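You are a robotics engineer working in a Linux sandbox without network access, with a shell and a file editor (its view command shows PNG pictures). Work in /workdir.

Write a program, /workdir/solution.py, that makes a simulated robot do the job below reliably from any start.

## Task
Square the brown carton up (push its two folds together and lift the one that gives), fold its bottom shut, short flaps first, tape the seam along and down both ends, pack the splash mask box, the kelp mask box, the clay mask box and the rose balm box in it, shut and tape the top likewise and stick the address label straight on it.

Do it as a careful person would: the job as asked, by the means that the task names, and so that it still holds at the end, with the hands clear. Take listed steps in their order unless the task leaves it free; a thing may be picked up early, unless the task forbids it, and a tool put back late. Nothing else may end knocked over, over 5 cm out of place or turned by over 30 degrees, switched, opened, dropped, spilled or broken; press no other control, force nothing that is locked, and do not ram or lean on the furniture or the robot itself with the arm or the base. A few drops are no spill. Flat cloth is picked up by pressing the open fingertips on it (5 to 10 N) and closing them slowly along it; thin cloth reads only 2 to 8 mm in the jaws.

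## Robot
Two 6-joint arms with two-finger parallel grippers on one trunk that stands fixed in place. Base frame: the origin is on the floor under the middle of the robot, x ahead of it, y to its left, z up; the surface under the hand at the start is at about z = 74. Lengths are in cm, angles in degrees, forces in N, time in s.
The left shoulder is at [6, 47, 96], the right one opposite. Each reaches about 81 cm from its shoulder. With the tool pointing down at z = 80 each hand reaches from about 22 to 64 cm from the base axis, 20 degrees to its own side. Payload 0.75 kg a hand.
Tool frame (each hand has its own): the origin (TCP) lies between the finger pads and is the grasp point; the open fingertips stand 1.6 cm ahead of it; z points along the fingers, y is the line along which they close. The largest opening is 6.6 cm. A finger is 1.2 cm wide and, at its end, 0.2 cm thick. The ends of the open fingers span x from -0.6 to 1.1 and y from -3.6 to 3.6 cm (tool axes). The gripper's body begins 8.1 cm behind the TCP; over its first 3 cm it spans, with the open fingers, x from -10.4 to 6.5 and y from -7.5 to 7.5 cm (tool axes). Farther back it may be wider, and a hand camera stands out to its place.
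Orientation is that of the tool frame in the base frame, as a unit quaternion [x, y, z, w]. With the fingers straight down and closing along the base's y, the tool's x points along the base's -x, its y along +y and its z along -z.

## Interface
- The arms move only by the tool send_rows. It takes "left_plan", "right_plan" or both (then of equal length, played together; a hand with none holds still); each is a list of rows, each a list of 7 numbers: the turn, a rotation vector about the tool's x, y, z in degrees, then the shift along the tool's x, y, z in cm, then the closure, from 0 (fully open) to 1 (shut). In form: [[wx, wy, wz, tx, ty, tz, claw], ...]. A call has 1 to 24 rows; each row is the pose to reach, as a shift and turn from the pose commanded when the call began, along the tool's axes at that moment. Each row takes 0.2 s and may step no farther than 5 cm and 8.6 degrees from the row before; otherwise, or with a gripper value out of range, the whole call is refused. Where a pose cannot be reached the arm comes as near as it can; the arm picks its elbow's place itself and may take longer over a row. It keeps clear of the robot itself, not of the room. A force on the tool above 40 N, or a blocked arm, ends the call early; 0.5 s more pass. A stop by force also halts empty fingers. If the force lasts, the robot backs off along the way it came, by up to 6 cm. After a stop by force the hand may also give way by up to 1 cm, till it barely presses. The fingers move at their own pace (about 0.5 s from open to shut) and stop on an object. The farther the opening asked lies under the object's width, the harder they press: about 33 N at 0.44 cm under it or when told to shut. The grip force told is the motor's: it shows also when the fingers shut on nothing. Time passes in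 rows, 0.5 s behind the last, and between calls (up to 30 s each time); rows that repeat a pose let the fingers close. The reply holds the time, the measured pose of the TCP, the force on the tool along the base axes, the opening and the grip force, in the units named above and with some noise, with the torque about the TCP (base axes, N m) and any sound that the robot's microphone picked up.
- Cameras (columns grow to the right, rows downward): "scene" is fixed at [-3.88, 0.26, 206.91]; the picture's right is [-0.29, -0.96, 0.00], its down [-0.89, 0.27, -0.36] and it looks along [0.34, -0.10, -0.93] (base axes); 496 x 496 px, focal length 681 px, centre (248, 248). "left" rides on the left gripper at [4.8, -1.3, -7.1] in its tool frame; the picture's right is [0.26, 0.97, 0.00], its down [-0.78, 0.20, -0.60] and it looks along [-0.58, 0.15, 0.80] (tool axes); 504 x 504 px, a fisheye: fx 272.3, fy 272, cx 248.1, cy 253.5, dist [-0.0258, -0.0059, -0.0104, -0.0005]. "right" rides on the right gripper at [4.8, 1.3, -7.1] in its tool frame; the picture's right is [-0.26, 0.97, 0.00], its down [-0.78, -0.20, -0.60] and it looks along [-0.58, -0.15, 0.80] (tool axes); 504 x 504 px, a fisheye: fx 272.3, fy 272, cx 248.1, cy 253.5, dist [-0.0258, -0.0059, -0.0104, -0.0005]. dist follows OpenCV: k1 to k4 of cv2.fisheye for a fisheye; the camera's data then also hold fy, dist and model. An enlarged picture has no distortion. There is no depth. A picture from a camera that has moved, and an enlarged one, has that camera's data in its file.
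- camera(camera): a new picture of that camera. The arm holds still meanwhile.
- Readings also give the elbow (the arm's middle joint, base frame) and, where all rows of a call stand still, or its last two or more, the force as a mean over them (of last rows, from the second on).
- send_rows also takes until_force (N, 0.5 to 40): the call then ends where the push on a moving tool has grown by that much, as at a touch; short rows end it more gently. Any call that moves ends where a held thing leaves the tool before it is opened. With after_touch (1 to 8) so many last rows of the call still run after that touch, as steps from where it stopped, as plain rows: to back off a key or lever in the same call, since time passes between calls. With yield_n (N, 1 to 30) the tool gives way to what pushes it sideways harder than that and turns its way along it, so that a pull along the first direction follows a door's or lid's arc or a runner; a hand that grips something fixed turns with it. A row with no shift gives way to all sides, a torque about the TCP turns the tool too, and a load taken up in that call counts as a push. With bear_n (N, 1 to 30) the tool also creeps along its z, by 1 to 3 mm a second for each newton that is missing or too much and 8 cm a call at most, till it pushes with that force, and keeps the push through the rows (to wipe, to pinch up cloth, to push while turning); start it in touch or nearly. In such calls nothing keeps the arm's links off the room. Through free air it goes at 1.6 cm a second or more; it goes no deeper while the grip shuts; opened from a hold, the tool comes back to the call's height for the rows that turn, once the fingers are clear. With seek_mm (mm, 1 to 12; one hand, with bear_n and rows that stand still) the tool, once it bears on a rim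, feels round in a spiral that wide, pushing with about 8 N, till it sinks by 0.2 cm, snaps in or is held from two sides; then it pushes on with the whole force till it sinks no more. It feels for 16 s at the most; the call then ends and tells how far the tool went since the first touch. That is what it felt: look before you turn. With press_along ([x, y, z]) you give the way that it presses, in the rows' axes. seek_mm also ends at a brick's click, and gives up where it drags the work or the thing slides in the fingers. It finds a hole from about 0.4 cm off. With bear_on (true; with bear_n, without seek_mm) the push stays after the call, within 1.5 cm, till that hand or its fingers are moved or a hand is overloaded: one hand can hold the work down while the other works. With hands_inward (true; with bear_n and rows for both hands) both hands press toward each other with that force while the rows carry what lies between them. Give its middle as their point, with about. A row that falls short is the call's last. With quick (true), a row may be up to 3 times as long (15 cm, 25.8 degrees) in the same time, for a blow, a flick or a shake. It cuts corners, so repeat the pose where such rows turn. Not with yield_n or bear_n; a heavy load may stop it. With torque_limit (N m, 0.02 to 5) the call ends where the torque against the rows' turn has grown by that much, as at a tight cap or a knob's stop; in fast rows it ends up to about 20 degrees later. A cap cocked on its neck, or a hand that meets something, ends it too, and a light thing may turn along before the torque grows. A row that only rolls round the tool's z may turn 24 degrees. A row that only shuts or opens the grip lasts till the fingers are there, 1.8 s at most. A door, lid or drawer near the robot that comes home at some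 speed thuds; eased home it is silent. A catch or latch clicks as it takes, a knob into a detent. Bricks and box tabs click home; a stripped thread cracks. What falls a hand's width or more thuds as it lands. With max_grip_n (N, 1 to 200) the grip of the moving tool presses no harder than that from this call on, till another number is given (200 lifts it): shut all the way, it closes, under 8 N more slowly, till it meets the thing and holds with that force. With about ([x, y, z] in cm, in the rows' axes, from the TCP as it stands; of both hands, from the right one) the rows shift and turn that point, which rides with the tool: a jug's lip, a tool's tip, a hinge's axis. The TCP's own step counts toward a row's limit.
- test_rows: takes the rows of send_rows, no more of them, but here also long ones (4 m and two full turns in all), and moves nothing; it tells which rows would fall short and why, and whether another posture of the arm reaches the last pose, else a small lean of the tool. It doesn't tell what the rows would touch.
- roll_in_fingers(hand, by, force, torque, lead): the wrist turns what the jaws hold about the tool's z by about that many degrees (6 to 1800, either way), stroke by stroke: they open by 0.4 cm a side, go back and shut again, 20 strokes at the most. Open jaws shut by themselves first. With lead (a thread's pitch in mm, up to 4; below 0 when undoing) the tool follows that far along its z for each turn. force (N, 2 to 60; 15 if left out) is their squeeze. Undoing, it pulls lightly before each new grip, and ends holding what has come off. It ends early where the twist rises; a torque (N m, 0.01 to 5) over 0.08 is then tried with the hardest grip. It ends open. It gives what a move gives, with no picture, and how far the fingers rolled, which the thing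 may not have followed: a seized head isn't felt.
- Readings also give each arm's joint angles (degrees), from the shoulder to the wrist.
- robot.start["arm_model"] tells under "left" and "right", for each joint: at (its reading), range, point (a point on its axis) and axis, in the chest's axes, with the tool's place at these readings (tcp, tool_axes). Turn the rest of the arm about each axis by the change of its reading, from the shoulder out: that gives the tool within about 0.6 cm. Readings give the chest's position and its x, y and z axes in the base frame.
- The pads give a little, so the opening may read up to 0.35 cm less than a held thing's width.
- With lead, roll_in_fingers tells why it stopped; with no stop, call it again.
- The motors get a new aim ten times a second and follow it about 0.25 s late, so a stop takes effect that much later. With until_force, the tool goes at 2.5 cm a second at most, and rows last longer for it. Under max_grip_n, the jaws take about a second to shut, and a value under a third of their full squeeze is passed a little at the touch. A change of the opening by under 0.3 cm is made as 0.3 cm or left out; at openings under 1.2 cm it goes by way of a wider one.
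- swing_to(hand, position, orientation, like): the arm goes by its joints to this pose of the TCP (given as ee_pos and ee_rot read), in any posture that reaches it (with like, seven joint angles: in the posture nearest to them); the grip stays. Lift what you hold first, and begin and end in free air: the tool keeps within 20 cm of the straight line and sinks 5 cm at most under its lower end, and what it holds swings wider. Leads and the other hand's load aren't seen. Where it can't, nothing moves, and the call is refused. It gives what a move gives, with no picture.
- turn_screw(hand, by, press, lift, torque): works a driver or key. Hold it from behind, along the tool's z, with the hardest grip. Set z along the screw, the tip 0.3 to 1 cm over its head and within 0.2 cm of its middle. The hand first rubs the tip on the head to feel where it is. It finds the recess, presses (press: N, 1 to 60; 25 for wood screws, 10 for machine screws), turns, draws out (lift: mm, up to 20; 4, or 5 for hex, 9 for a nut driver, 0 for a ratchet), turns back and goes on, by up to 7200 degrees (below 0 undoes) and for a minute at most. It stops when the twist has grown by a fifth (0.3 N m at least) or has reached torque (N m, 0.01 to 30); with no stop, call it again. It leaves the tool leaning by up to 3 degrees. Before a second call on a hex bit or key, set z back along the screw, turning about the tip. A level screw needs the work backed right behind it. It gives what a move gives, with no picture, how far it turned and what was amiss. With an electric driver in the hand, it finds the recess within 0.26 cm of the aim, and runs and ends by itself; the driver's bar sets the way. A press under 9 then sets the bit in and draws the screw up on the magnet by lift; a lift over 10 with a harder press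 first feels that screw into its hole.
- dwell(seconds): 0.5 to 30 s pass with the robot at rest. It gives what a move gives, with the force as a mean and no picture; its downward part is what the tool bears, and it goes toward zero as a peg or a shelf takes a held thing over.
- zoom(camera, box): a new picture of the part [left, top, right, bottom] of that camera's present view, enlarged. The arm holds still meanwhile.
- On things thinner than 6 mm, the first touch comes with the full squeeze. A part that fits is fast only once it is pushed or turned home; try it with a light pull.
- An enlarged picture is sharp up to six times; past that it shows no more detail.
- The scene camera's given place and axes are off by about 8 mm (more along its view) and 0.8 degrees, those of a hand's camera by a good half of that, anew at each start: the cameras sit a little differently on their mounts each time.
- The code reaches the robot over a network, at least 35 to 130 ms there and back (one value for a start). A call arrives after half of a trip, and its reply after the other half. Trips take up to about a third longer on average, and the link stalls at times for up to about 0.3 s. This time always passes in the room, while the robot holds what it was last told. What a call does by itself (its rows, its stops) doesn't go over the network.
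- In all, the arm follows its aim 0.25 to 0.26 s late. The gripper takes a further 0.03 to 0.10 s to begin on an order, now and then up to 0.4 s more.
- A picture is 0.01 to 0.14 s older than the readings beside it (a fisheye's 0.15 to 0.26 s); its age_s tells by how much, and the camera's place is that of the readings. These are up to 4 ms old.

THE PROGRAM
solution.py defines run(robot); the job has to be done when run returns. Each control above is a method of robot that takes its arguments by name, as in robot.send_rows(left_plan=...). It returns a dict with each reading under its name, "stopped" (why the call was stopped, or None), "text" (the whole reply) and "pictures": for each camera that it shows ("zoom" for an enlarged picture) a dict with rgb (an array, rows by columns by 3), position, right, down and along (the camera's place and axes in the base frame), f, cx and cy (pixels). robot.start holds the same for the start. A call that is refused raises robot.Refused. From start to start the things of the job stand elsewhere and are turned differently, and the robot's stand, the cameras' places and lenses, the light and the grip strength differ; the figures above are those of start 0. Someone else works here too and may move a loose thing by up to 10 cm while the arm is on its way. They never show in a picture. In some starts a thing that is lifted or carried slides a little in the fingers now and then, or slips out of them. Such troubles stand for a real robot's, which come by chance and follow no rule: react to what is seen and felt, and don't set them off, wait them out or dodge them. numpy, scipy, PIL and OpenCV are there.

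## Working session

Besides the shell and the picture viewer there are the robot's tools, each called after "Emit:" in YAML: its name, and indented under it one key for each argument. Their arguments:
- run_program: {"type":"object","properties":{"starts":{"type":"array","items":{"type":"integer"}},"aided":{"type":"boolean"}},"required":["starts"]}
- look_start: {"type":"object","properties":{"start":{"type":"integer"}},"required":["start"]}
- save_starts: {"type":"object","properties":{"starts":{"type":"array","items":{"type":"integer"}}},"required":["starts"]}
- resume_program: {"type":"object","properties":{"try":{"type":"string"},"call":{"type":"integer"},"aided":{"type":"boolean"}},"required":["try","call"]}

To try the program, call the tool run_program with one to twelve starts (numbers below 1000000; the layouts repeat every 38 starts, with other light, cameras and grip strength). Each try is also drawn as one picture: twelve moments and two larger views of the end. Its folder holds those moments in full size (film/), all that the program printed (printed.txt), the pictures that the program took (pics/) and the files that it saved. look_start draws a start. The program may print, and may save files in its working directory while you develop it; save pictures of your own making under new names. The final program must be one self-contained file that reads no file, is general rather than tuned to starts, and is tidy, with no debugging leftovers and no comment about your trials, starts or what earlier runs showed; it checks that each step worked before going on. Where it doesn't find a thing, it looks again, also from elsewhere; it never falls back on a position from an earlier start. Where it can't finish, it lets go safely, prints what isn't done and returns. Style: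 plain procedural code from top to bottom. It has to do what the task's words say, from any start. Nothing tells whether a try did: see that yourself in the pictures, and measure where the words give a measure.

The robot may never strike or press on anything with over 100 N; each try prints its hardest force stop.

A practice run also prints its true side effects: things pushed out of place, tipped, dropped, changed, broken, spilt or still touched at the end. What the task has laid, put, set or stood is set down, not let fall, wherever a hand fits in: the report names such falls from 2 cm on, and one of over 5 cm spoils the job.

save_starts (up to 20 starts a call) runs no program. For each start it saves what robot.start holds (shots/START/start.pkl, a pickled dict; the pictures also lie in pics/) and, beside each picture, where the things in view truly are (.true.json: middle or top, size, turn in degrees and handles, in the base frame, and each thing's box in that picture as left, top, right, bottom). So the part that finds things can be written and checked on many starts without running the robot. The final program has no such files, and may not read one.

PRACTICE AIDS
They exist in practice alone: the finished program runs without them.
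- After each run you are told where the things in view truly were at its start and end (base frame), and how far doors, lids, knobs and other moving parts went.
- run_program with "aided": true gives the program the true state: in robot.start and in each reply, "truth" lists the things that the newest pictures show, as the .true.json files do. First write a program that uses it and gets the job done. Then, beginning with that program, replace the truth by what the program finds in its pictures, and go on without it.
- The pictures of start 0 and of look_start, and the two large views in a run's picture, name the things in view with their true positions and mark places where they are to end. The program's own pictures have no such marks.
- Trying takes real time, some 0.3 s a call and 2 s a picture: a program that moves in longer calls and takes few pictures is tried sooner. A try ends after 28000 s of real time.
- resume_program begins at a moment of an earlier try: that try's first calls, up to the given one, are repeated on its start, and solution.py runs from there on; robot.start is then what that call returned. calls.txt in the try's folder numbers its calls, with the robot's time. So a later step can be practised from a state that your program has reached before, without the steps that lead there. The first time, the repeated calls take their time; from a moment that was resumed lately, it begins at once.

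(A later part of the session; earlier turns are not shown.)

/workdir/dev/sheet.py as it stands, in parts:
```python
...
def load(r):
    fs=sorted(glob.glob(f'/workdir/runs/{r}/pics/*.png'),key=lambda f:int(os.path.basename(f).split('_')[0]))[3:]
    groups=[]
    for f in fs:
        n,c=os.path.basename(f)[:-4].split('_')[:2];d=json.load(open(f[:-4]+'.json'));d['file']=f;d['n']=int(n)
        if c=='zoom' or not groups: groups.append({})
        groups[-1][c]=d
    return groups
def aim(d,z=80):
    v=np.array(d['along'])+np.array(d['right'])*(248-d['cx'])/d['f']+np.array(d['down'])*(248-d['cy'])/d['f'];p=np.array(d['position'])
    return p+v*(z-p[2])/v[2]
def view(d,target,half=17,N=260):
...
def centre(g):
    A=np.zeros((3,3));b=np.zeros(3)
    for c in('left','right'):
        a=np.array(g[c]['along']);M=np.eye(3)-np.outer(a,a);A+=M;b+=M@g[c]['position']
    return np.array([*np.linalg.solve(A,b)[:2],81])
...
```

View /workdir/view/a.png

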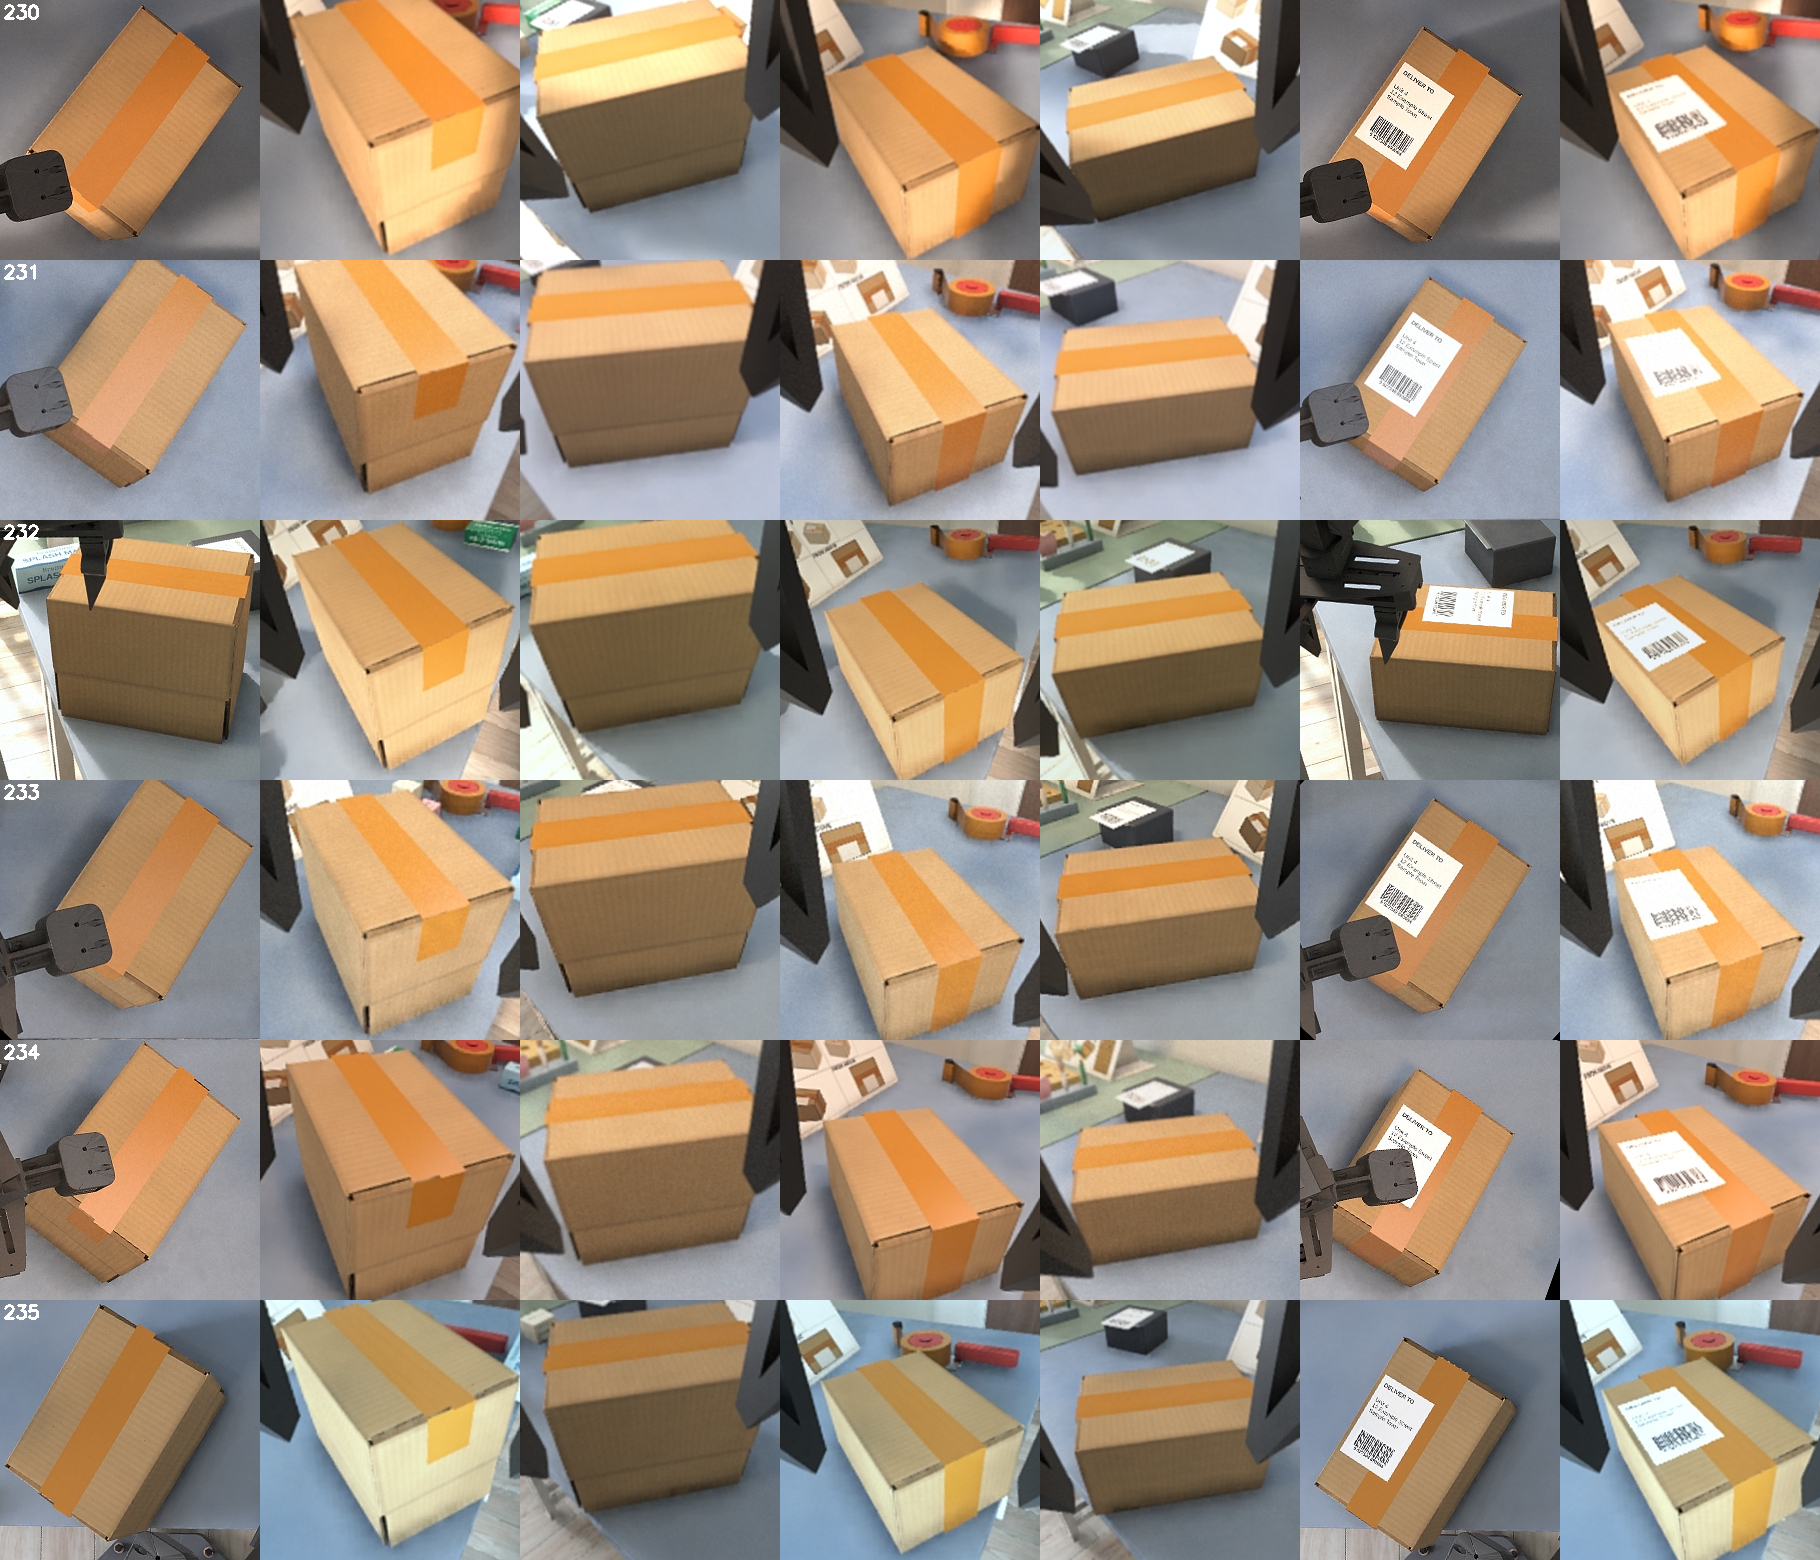

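```bash
cd /workdir && python3 dev/sheet.py t 142_start23{6,7,8,9} 142_start24{0,1} && cp view/a.png view/b.png && python3 - <<'E'
import sys;sys.path.insert(0,'dev')
from sheet import *
ims=[]
for s in range(230,242):
    G=[g for g in load(f'142_start{s}') if 'zoom' in g]
    zr=lambda g:set(g)=={'zoom','right'};full=lambda g:len(g)==3
    # the last look at the open carton: the last full group that follows a look at a box
    k=[i for i in range(2,len(G)-1) if zr(G[i]) and full(G[i+1]) and full(G[i-1]) and G[i-1]['right']['position'][0]>45 and G[i]['zoom']['n']-G[i-1]['zoom']['n']>45][-1]
    run=[i for i in range(1,k-3) if not full(G[i-1]) and all(full(G[i+j]) for j in range(4))][-1]
    g=G[run];print(s,g['zoom']['n'])
    row=np.hstack([view(g[c],centre(g)-(0,0,3),15,300) for c in('zoom','left')]);cv2.putText(row,str(s),(3,18),0,0.6,(255,255,255),2);ims.append(row)
cv2.imwrite('view/a.png',np.vstack([np.hstack(ims[i:i+3]) for i in range(0,12,3)]))
E
```

```text
142_start236 [600, 1127] 1178
142_start237 [677, 1139] 1212
142_start238 [673, 1176] 1250
142_start239 [567, 1043] 1094
142_start240 [627, 1101] 1154
142_start241 [544, 1036] 1087
230 805
231 856
232 938
233 934
234 919
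235 882
236 854
237 931
238 963
239 832
240 889
241 822
```

View /workdir/view/b.png

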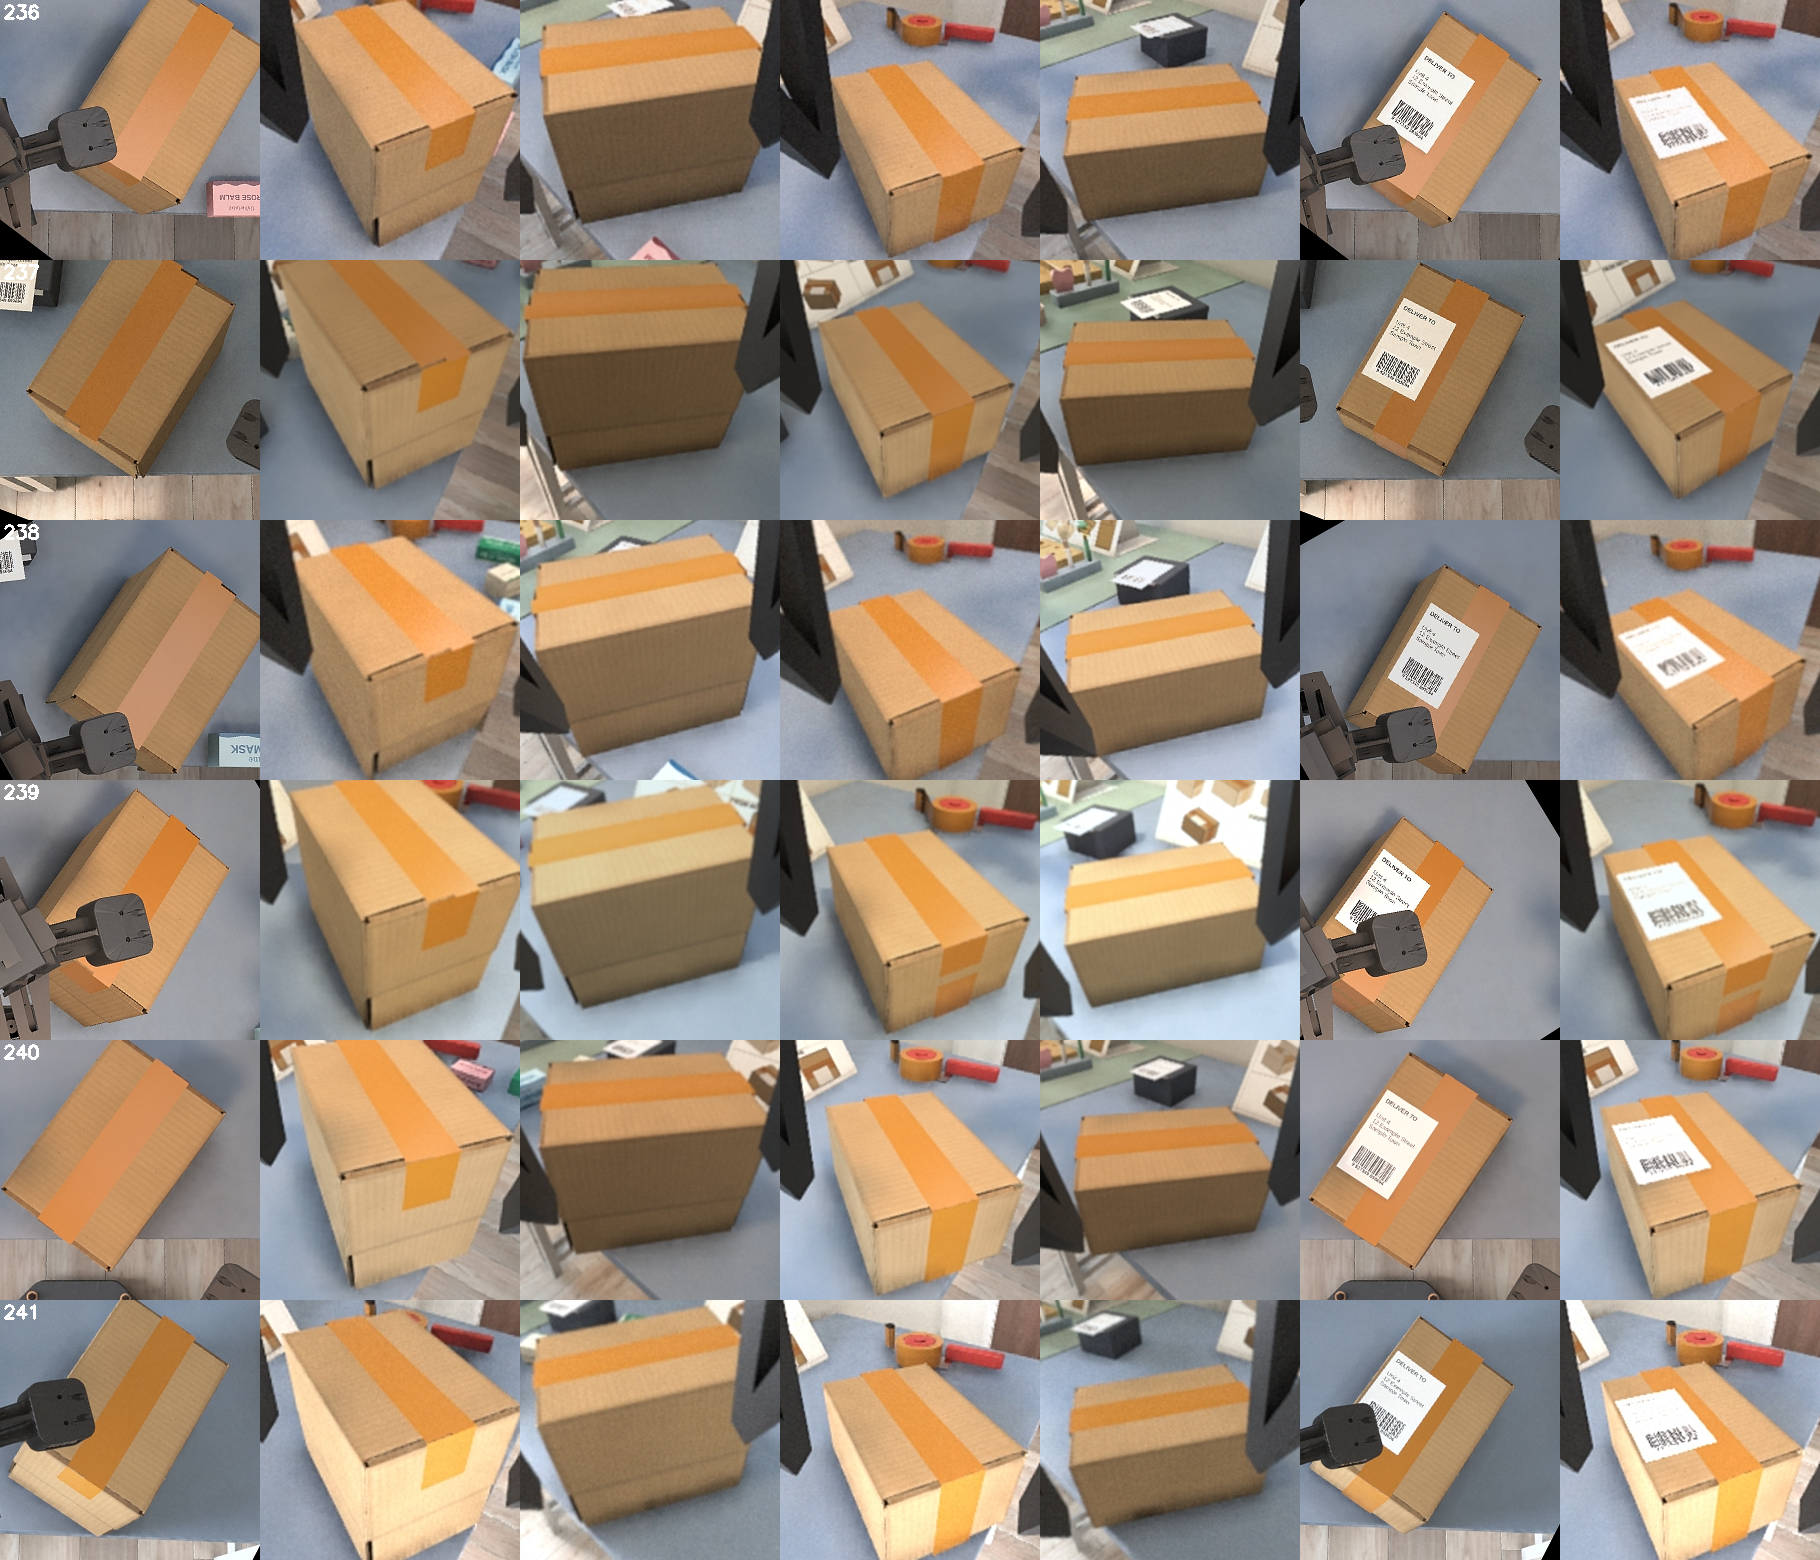

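View /workdir/view/a.png

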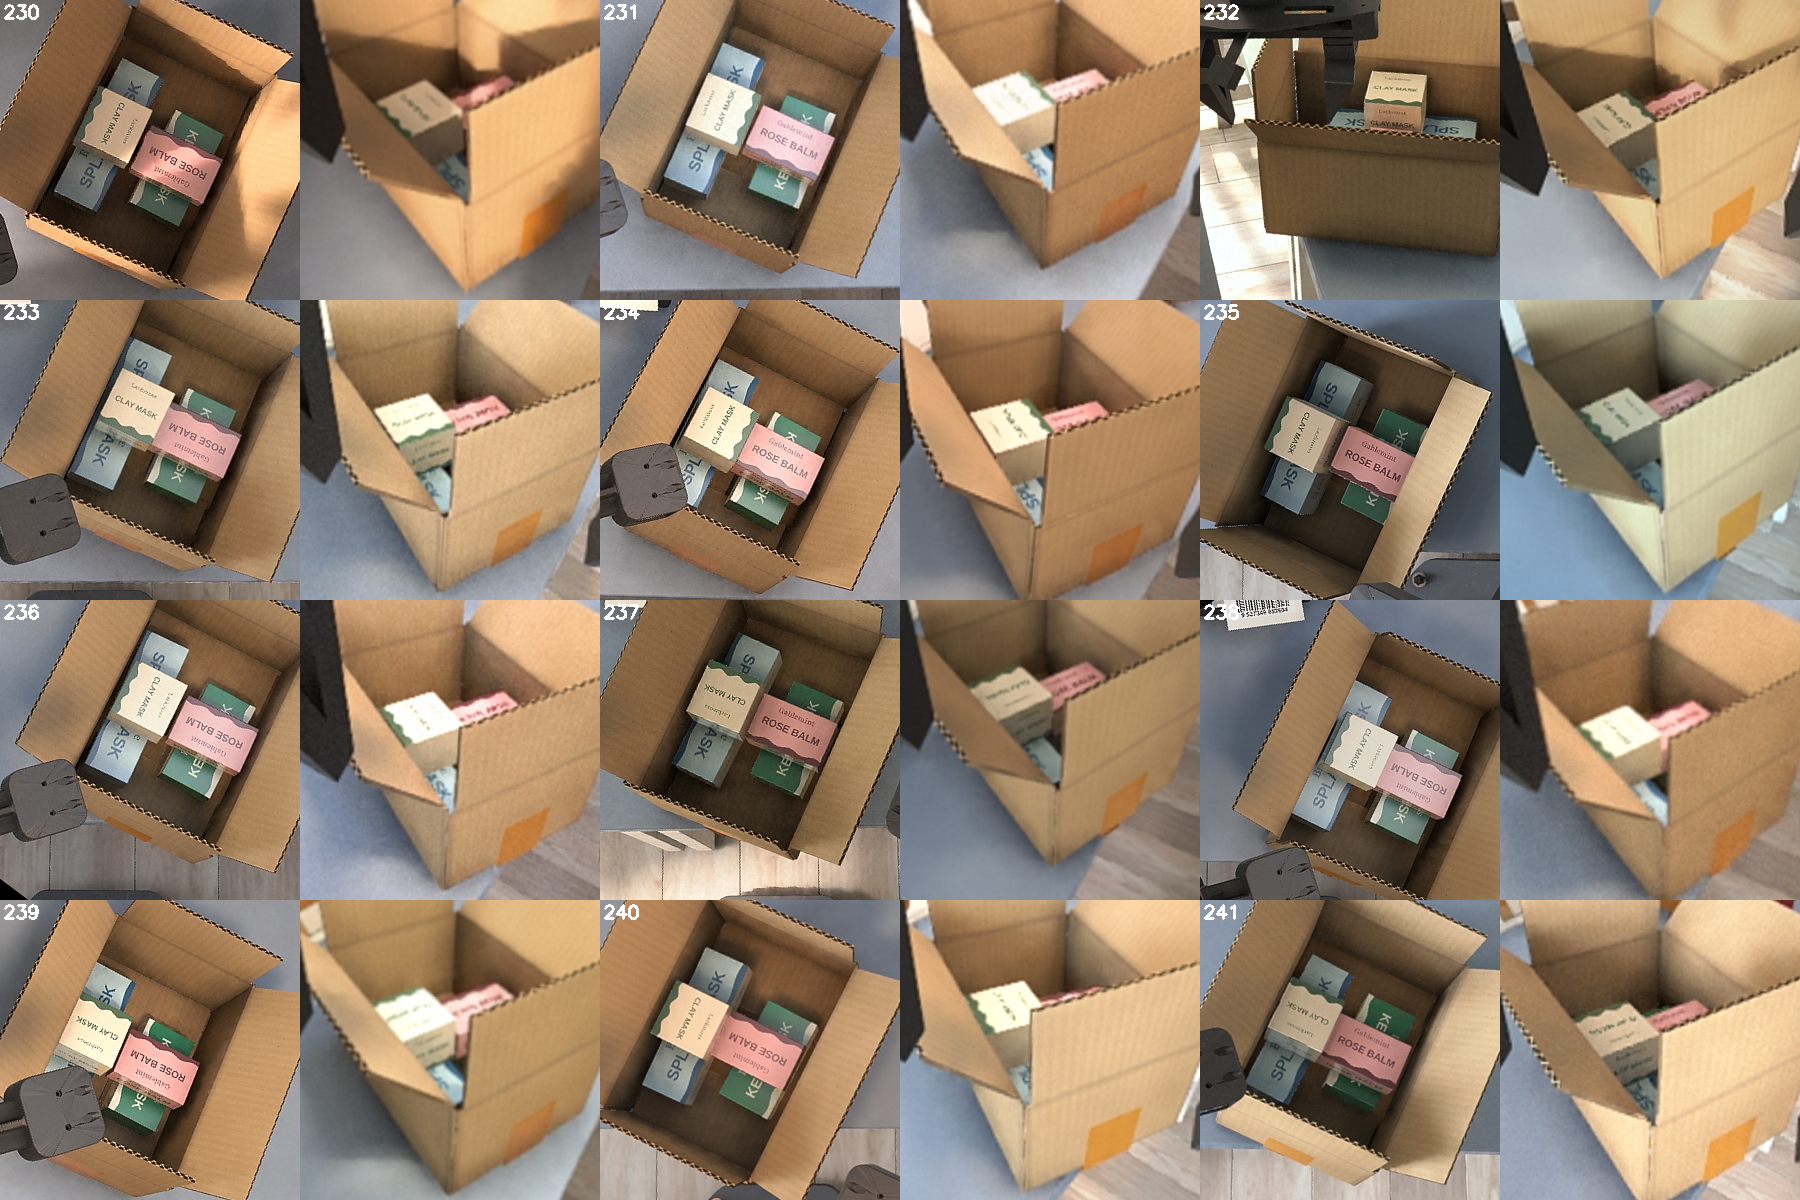

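```bash
cd /workdir && python3 - <<'E'
import sys;sys.path.insert(0,'dev')
from sheet import *
ims=[]
for s in range(230,242):
    G=[g for g in load(f'142_start{s}') if 'zoom' in g]
    zr=lambda g:set(g)=={'zoom','right'};full=lambda g:len(g)==3
    k=[i for i in range(2,len(G)-1) if zr(G[i]) and full(G[i+1]) and full(G[i-1]) and G[i-1]['right']['position'][0]>45 and G[i]['zoom']['n']-G[i-1]['zoom']['n']>45][-1]
    c=centre(G[k+1]);im=view(G[k]['right'],c+(8,-6,0),14,300);cv2.putText(im,str(s),(3,18),0,0.6,(255,255,255),2);ims.append(im)
    if s==239: e1=view(G[k+1]['left'],c+(-9,6,-1),9,300)
    if s==232:
        g=[g for g in G if g['zoom']['n']==938][0];i=G.index(g);e2=[view(h['right'],centre(h)-(0,0,3),15,300) for h in G[:i+1] if full(h)][-3:]+[view(h['left'],centre(h)-(0,0,3),15,300) for h in G[:i+1] if full(h)][-3:-1]
ims+=[e1]+e2
cv2.imwrite('view/a.png',np.vstack([np.hstack(ims[i:i+6]) for i in range(0,18,6)]))
E
```

```text
(no output)
```

View /workdir/view/a.png

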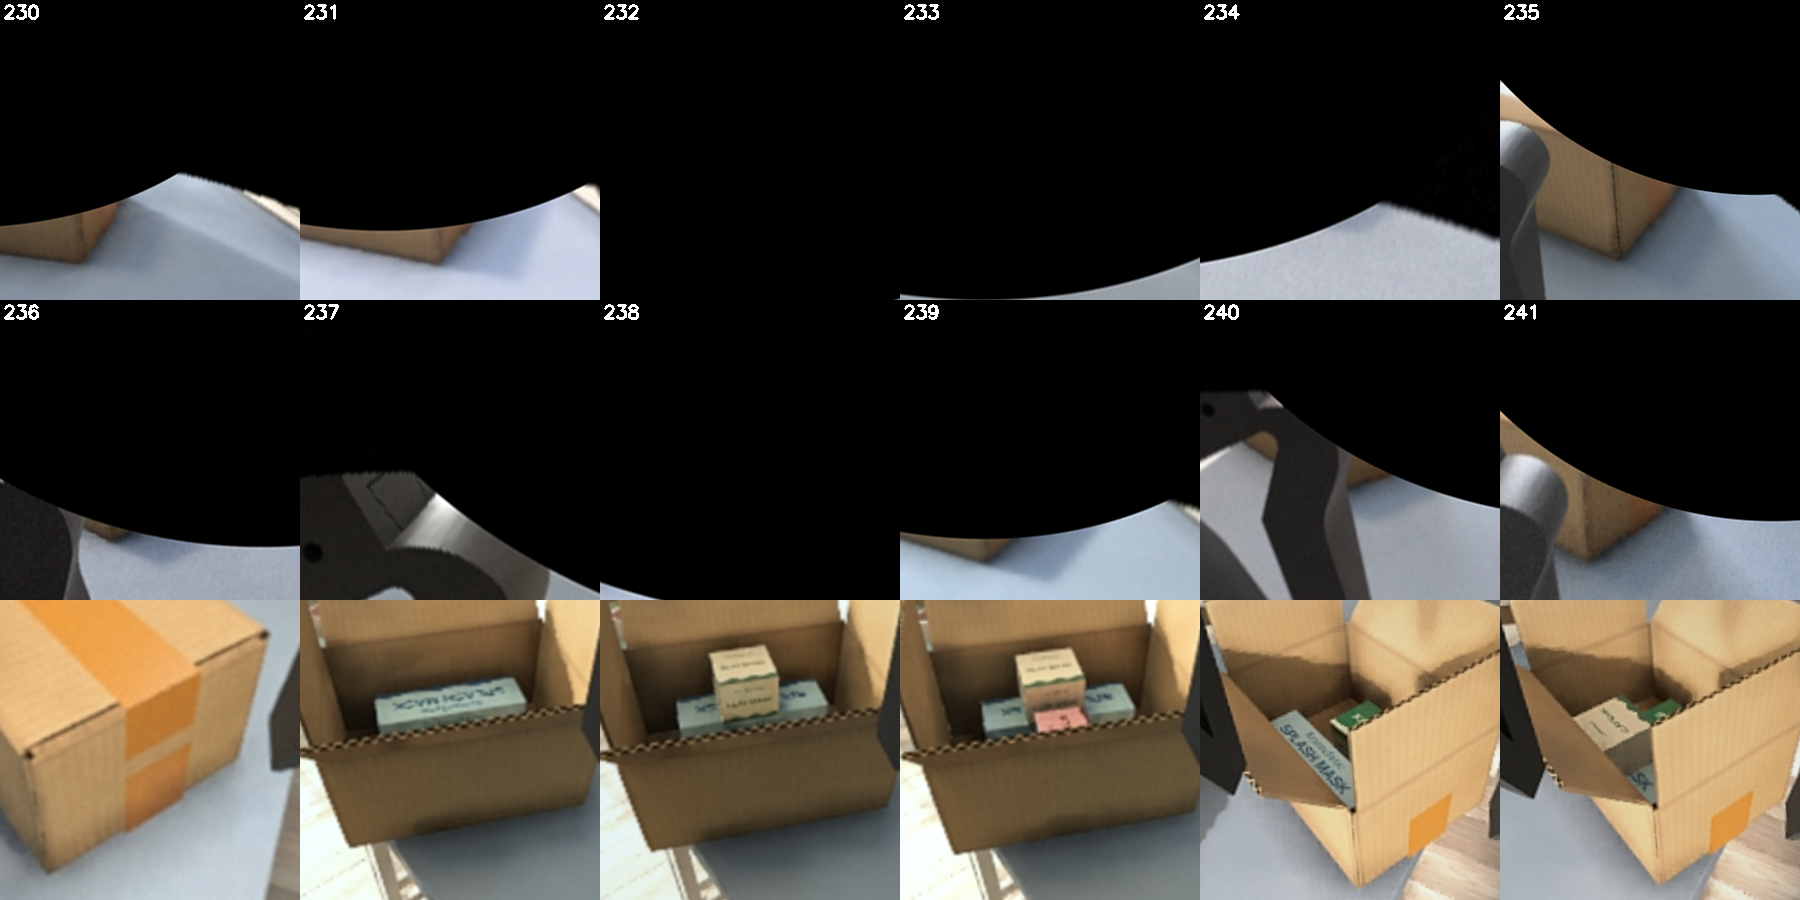

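Emit:
run_program:
  starts: [242,243,244,245,246,247,248,249,250,251,252,253]
  aided: false

```text
start 242: the program ran to its end; ended at 1673 s after 1005 calls; force stops 0; side effects: none; picture: runs/143_start242/film.png
truly, at the start (base frame, cm): brown carton middle [44.9, -5.8, 74.2], turned -74.0 degrees; splash mask box middle [33.4, 18.7, 76.3], turned 80.0 degrees; brown carton inside top [40.1, -7.2, 81.8], turned -74.0 degrees; kelp mask box middle [64.1, 15.7, 75.8], turned -100.0 degrees; clay mask box middle [47.7, 14.9, 76.3], turned 52.0 degrees; rose balm box middle [35.1, 34.4, 75.6], turned 129.0 degrees; address label middle [49.6, 29.3, 81.5], turned -99.0 degrees; brown carton left bottom flap middle [35.3, -4.9, 74.8], turned to 0.0 degrees (shut 90.0, open 0.0); brown carton front bottom flap middle [35.8, -8.4, 74.2], turned to 0.0 degrees (shut 90.0, open 0.0); brown carton left wall middle [43.9, -2.5, 74.8], turned to 2.0 degrees (shut 90.0, open 0.0); brown carton back bottom flap middle [39.9, -22.8, 75.1], turned to 0.0 degrees (shut 90.0, open 0.0); brown carton back wall middle [48.9, -20.3, 75.1], turned to 178.0 degrees (shut 90.0, open 0.0); brown carton left top flap middle [52.6, 0.0, 74.8], turned to 0.0 degrees (shut 90.0, open 0.0); brown carton front top flap middle [53.9, -3.3, 74.2], turned to 0.0 degrees (shut 90.0, open 0.0); label feeder middle [52.2, 28.9, 77.7], turned -99.0 degrees; brown carton back top flap middle [58.0, -17.7, 75.1], turned to 0.0 degrees (shut 90.0, open 0.0)
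truly, at the end (base frame, cm): brown carton middle [35.1, -16.1, 79.7], turned 146.0 degrees; brown carton inside top [39.4, -9.7, 74.8], turned 146.0 degrees; address label middle [41.7, -7.1, 85.5], turned -124.0 degrees; pink massage stone middle [48.2, 56.8, 78.5], turned -90.0 degrees; small pink bowl middle [38.2, 51.7, 75.8], turned -90.0 degrees; drying stand middle [53.7, 56.7, 75.5], turned -90.0 degrees; red tape gun middle [56.0, -41.7, 76.9], turned 8.0 degrees; label feeder middle [52.2, 28.9, 77.7], turned -99.0 degrees
truly, parts that move: brown carton left bottom flap turns from 90 (shut) to 0 (open) degrees: 0 at the start, 0 to 150.7 on the way, 89.7 at the end; brown carton front bottom flap turns from 90 (shut) to 0 (open) degrees: 0 at the start, -36.3 to 90.6 on the way, 90 at the end; brown carton left wall turns from 90 (shut) to 0 (open) degrees: 2 at the start, 2 to 135 on the way, 90 at the end; brown carton back bottom flap turns from 90 (shut) to 0 (open) degrees: 0 at the start, -47.4 to 90.6 on the way, 90 at the end; brown carton back wall turns from 90 (shut) to 0 (open) degrees: 178 at the start, 45 to 178 on the way, 90 at the end; brown carton left top flap turns from 90 (shut) to 0 (open) degrees: 0 at the start, 0 to 135.3 on the way, 90 at the end; brown carton front top flap turns from 90 (shut) to 0 (open) degrees: 0 at the start, -71.6 to 90.3 on the way, 90.2 at the end; brown carton back top flap turns from 90 (shut) to 0 (open) degrees: 0 at the start, -73.4 to 90.3 on the way, 90.3 at the end
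The carton is packed, taped and labelled.

start 243: the program ran to its end; ended at 1875 s after 1098 calls; force stops 0; side effects: none; picture: runs/143_start243/film.png
truly, at the start (base frame, cm): brown carton middle [39.7, -10.3, 74.2], turned -53.0 degrees; splash mask box middle [39.8, 15.8, 76.3], turned -112.0 degrees; brown carton inside top [35.7, -13.3, 81.8], turned -53.0 degrees; kelp mask box middle [62.0, 7.5, 75.8], turned 92.0 degrees; clay mask box middle [38.3, 29.4, 76.3], turned -22.0 degrees; rose balm box middle [30.3, 18.4, 75.6], turned -94.0 degrees; address label middle [54.0, 25.3, 81.5], turned -85.0 degrees; brown carton left bottom flap middle [30.4, -12.9, 74.8], turned to 0.0 degrees (shut 90.0, open 0.0); brown carton front bottom flap middle [32.2, -15.9, 74.2], turned to 0.0 degrees (shut 90.0, open 0.0); brown carton left wall middle [37.6, -7.5, 74.8], turned to 2.0 degrees (shut 90.0, open 0.0); brown carton back bottom flap middle [41.2, -27.9, 75.1], turned to 0.0 degrees (shut 90.0, open 0.0); brown carton left top flap middle [44.8, -2.1, 74.8], turned to 0.0 degrees (shut 90.0, open 0.0); brown carton back wall middle [48.7, -22.3, 75.1], turned to 178.0 degrees (shut 90.0, open 0.0); brown carton front top flap middle [47.2, -4.7, 74.2], turned to 0.0 degrees (shut 90.0, open 0.0); brown carton back top flap middle [56.2, -16.6, 75.1], turned to 0.0 degrees (shut 90.0, open 0.0); label feeder middle [56.5, 25.5, 77.7], turned -85.0 degrees
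truly, at the end (base frame, cm): brown carton middle [34.9, -15.9, 79.7], turned 146.0 degrees; brown carton inside top [39.1, -9.5, 74.8], turned 146.0 degrees; address label middle [40.7, -6.6, 85.6], turned -124.0 degrees; white clay brush middle [49.5, 51.7, 81.0], turned -90.0 degrees; pink massage stone middle [43.2, 51.8, 78.5], turned -90.0 degrees; small pink bowl middle [33.2, 46.7, 75.8], turned -90.0 degrees; jade face roller middle [55.1, 51.8, 80.8], turned -90.0 degrees; drying stand middle [48.7, 51.7, 75.5], turned -90.0 degrees; bamboo tray middle [42.7, 70.2, 75.5], turned -90.0 degrees; red tape gun middle [57.5, -49.9, 76.9], turned -14.0 degrees
truly, parts that move: brown carton left bottom flap turns from 90 (shut) to 0 (open) degrees: 0 at the start, -1.2 to 148.2 on the way, 89.7 at the end; brown carton front bottom flap turns from 90 (shut) to 0 (open) degrees: 0 at the start, -37.3 to 90.4 on the way, 90 at the end; brown carton left wall turns from 90 (shut) to 0 (open) degrees: 2 at the start, 2 to 135 on the way, 89.9 at the end; brown carton back bottom flap turns from 90 (shut) to 0 (open) degrees: 0 at the start, -47.2 to 90.4 on the way, 90 at the end; brown carton left top flap turns from 90 (shut) to 0 (open) degrees: 0 at the start, 0 to 135.3 on the way, 90 at the end; brown carton back wall turns from 90 (shut) to 0 (open) degrees: 178 at the start, 45 to 178 on the way, 90.1 at the end; brown carton front top flap turns from 90 (shut) to 0 (open) degrees: 0 at the start, -71.4 to 90.3 on the way, 90.1 at the end; brown carton back top flap turns from 90 (shut) to 0 (open) degrees: 0 at the start, -72.6 to 90.3 on the way, 90.3 at the end
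Trouble: the gun slipped out of the fingers.
Trouble: the gun slipped out of the fingers.
The carton is packed, taped and labelled.

start 244: the program ran to its end; ended at 1903 s after 1120 calls; force stops 0; side effects: none; picture: runs/143_start244/film.png
truly, at the start (base frame, cm): splash mask box middle [37.7, -0.7, 76.3], turned 2.0 degrees; brown carton inside top [34.7, -20.9, 81.8], turned -94.0 degrees; kelp mask box middle [59.0, -10.1, 75.8], turned -84.0 degrees; clay mask box middle [37.1, 7.1, 76.3], turned 164.0 degrees; rose balm box middle [41.9, 17.9, 75.6], turned -97.0 degrees; address label middle [55.7, 16.1, 81.5], turned -80.0 degrees; brown carton left wall middle [39.9, -17.7, 74.8], turned to 2.0 degrees (shut 90.0, open 0.0); brown carton left bottom flap middle [30.9, -17.1, 74.8], turned to 0.0 degrees (shut 90.0, open 0.0); brown carton front bottom flap middle [30.3, -20.6, 74.2], turned to 0.0 degrees (shut 90.0, open 0.0); brown carton left top flap middle [48.9, -18.4, 74.8], turned to 0.0 degrees (shut 90.0, open 0.0); brown carton front top flap middle [49.0, -21.9, 74.2], turned to 0.0 degrees (shut 90.0, open 0.0); brown carton back wall middle [38.7, -36.2, 75.1], turned to 178.0 degrees (shut 90.0, open 0.0); brown carton back bottom flap middle [29.3, -35.6, 75.1], turned to 0.0 degrees (shut 90.0, open 0.0); brown carton back top flap middle [48.0, -36.8, 75.1], turned to 0.0 degrees (shut 90.0, open 0.0); label feeder middle [58.3, 16.5, 77.7], turned -80.0 degrees; red tape gun middle [45.6, -57.2, 76.9], turned 17.0 degrees
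truly, at the end (base frame, cm): brown carton middle [35.1, -23.3, 79.7], turned 151.0 degrees; brown carton inside top [38.9, -16.5, 74.8], turned 151.0 degrees; address label middle [40.1, -13.7, 85.5], turned -119.0 degrees; white clay brush middle [49.5, 41.7, 81.0], turned -90.0 degrees; pink massage stone middle [43.2, 41.8, 78.5], turned -90.0 degrees; red tape gun middle [45.7, -57.3, 76.9], turned 17.0 degrees; bamboo tray middle [42.7, 60.2, 75.5], turned -90.0 degrees; jade face roller middle [55.1, 41.8, 80.8], turned -90.0 degrees; small pink bowl middle [33.2, 36.7, 75.8], turned -90.0 degrees; drying stand middle [48.7, 41.7, 75.5], turned -90.0 degrees; brown carton front top flap middle [37.0, -19.9, 85.3], turned to 89.9 degrees (shut 90.0, open 0.0)
truly, parts that move: brown carton left wall turns from 90 (shut) to 0 (open) degrees: 2 at the start, 2 to 135 on the way, 89.8 at the end; brown carton left bottom flap turns from 90 (shut) to 0 (open) degrees: 0 at the start, -1.4 to 149.8 on the way, 89.7 at the end; brown carton front bottom flap turns from 90 (shut) to 0 (open) degrees: 0 at the start, -38.9 to 90.6 on the way, 90 at the end; brown carton left top flap turns from 90 (shut) to 0 (open) degrees: 0 at the start, 0 to 135.3 on the way, 90 at the end; brown carton front top flap turns from 90 (shut) to 0 (open) degrees: 0 at the start, -70.1 to 90.4 on the way, 89.9 at the end; brown carton back wall turns from 90 (shut) to 0 (open) degrees: 178 at the start, 45 to 178 on the way, 90.2 at the end; brown carton back bottom flap turns from 90 (shut) to 0 (open) degrees: 0 at the start, -46.6 to 90.6 on the way, 90 at the end; brown carton back top flap turns from 90 (shut) to 0 (open) degrees: 0 at the start, -75.4 to 90.4 on the way, 90.3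 at the end
The carton is packed, taped and labelled.

start 245: the program ran to its end; ended at 1643 s after 1011 calls; force stops 0; side effects: none; picture: runs/143_start245/film.png
truly, at the start (base frame, cm): brown carton middle [41.2, -8.3, 74.2], turned -90.0 degrees; splash mask box middle [35.7, 9.8, 76.3], turned 0.0 degrees; brown carton inside top [36.2, -8.3, 81.8], turned -90.0 degrees; kelp mask box middle [58.6, 9.8, 75.8], turned -82.0 degrees; clay mask box middle [42.7, 16.5, 76.3], turned -96.0 degrees; rose balm box middle [41.0, 25.3, 75.6], turned -36.0 degrees; address label middle [52.7, 22.8, 81.5], turned -90.0 degrees; brown carton back wall middle [41.2, -23.2, 75.1], turned to 178.0 degrees (shut 90.0, open 0.0); brown carton back bottom flap middle [31.8, -23.2, 75.1], turned to 0.0 degrees (shut 90.0, open 0.0); brown carton front bottom flap middle [31.8, -8.3, 74.2], turned to 0.0 degrees (shut 90.0, open 0.0); brown carton left wall middle [41.2, -4.7, 74.8], turned to 2.0 degrees (shut 90.0, open 0.0); brown carton back top flap middle [50.6, -23.2, 75.1], turned to 0.0 degrees (shut 90.0, open 0.0); brown carton left bottom flap middle [32.2, -4.7, 74.8], turned to 0.0 degrees (shut 90.0, open 0.0); brown carton front top flap middle [50.6, -8.3, 74.2], turned to 0.0 degrees (shut 90.0, open 0.0); brown carton left top flap middle [50.2, -4.7, 74.8], turned to 0.0 degrees (shut 90.0, open 0.0); label feeder middle [55.3, 22.7, 77.7], turned -90.0 degrees
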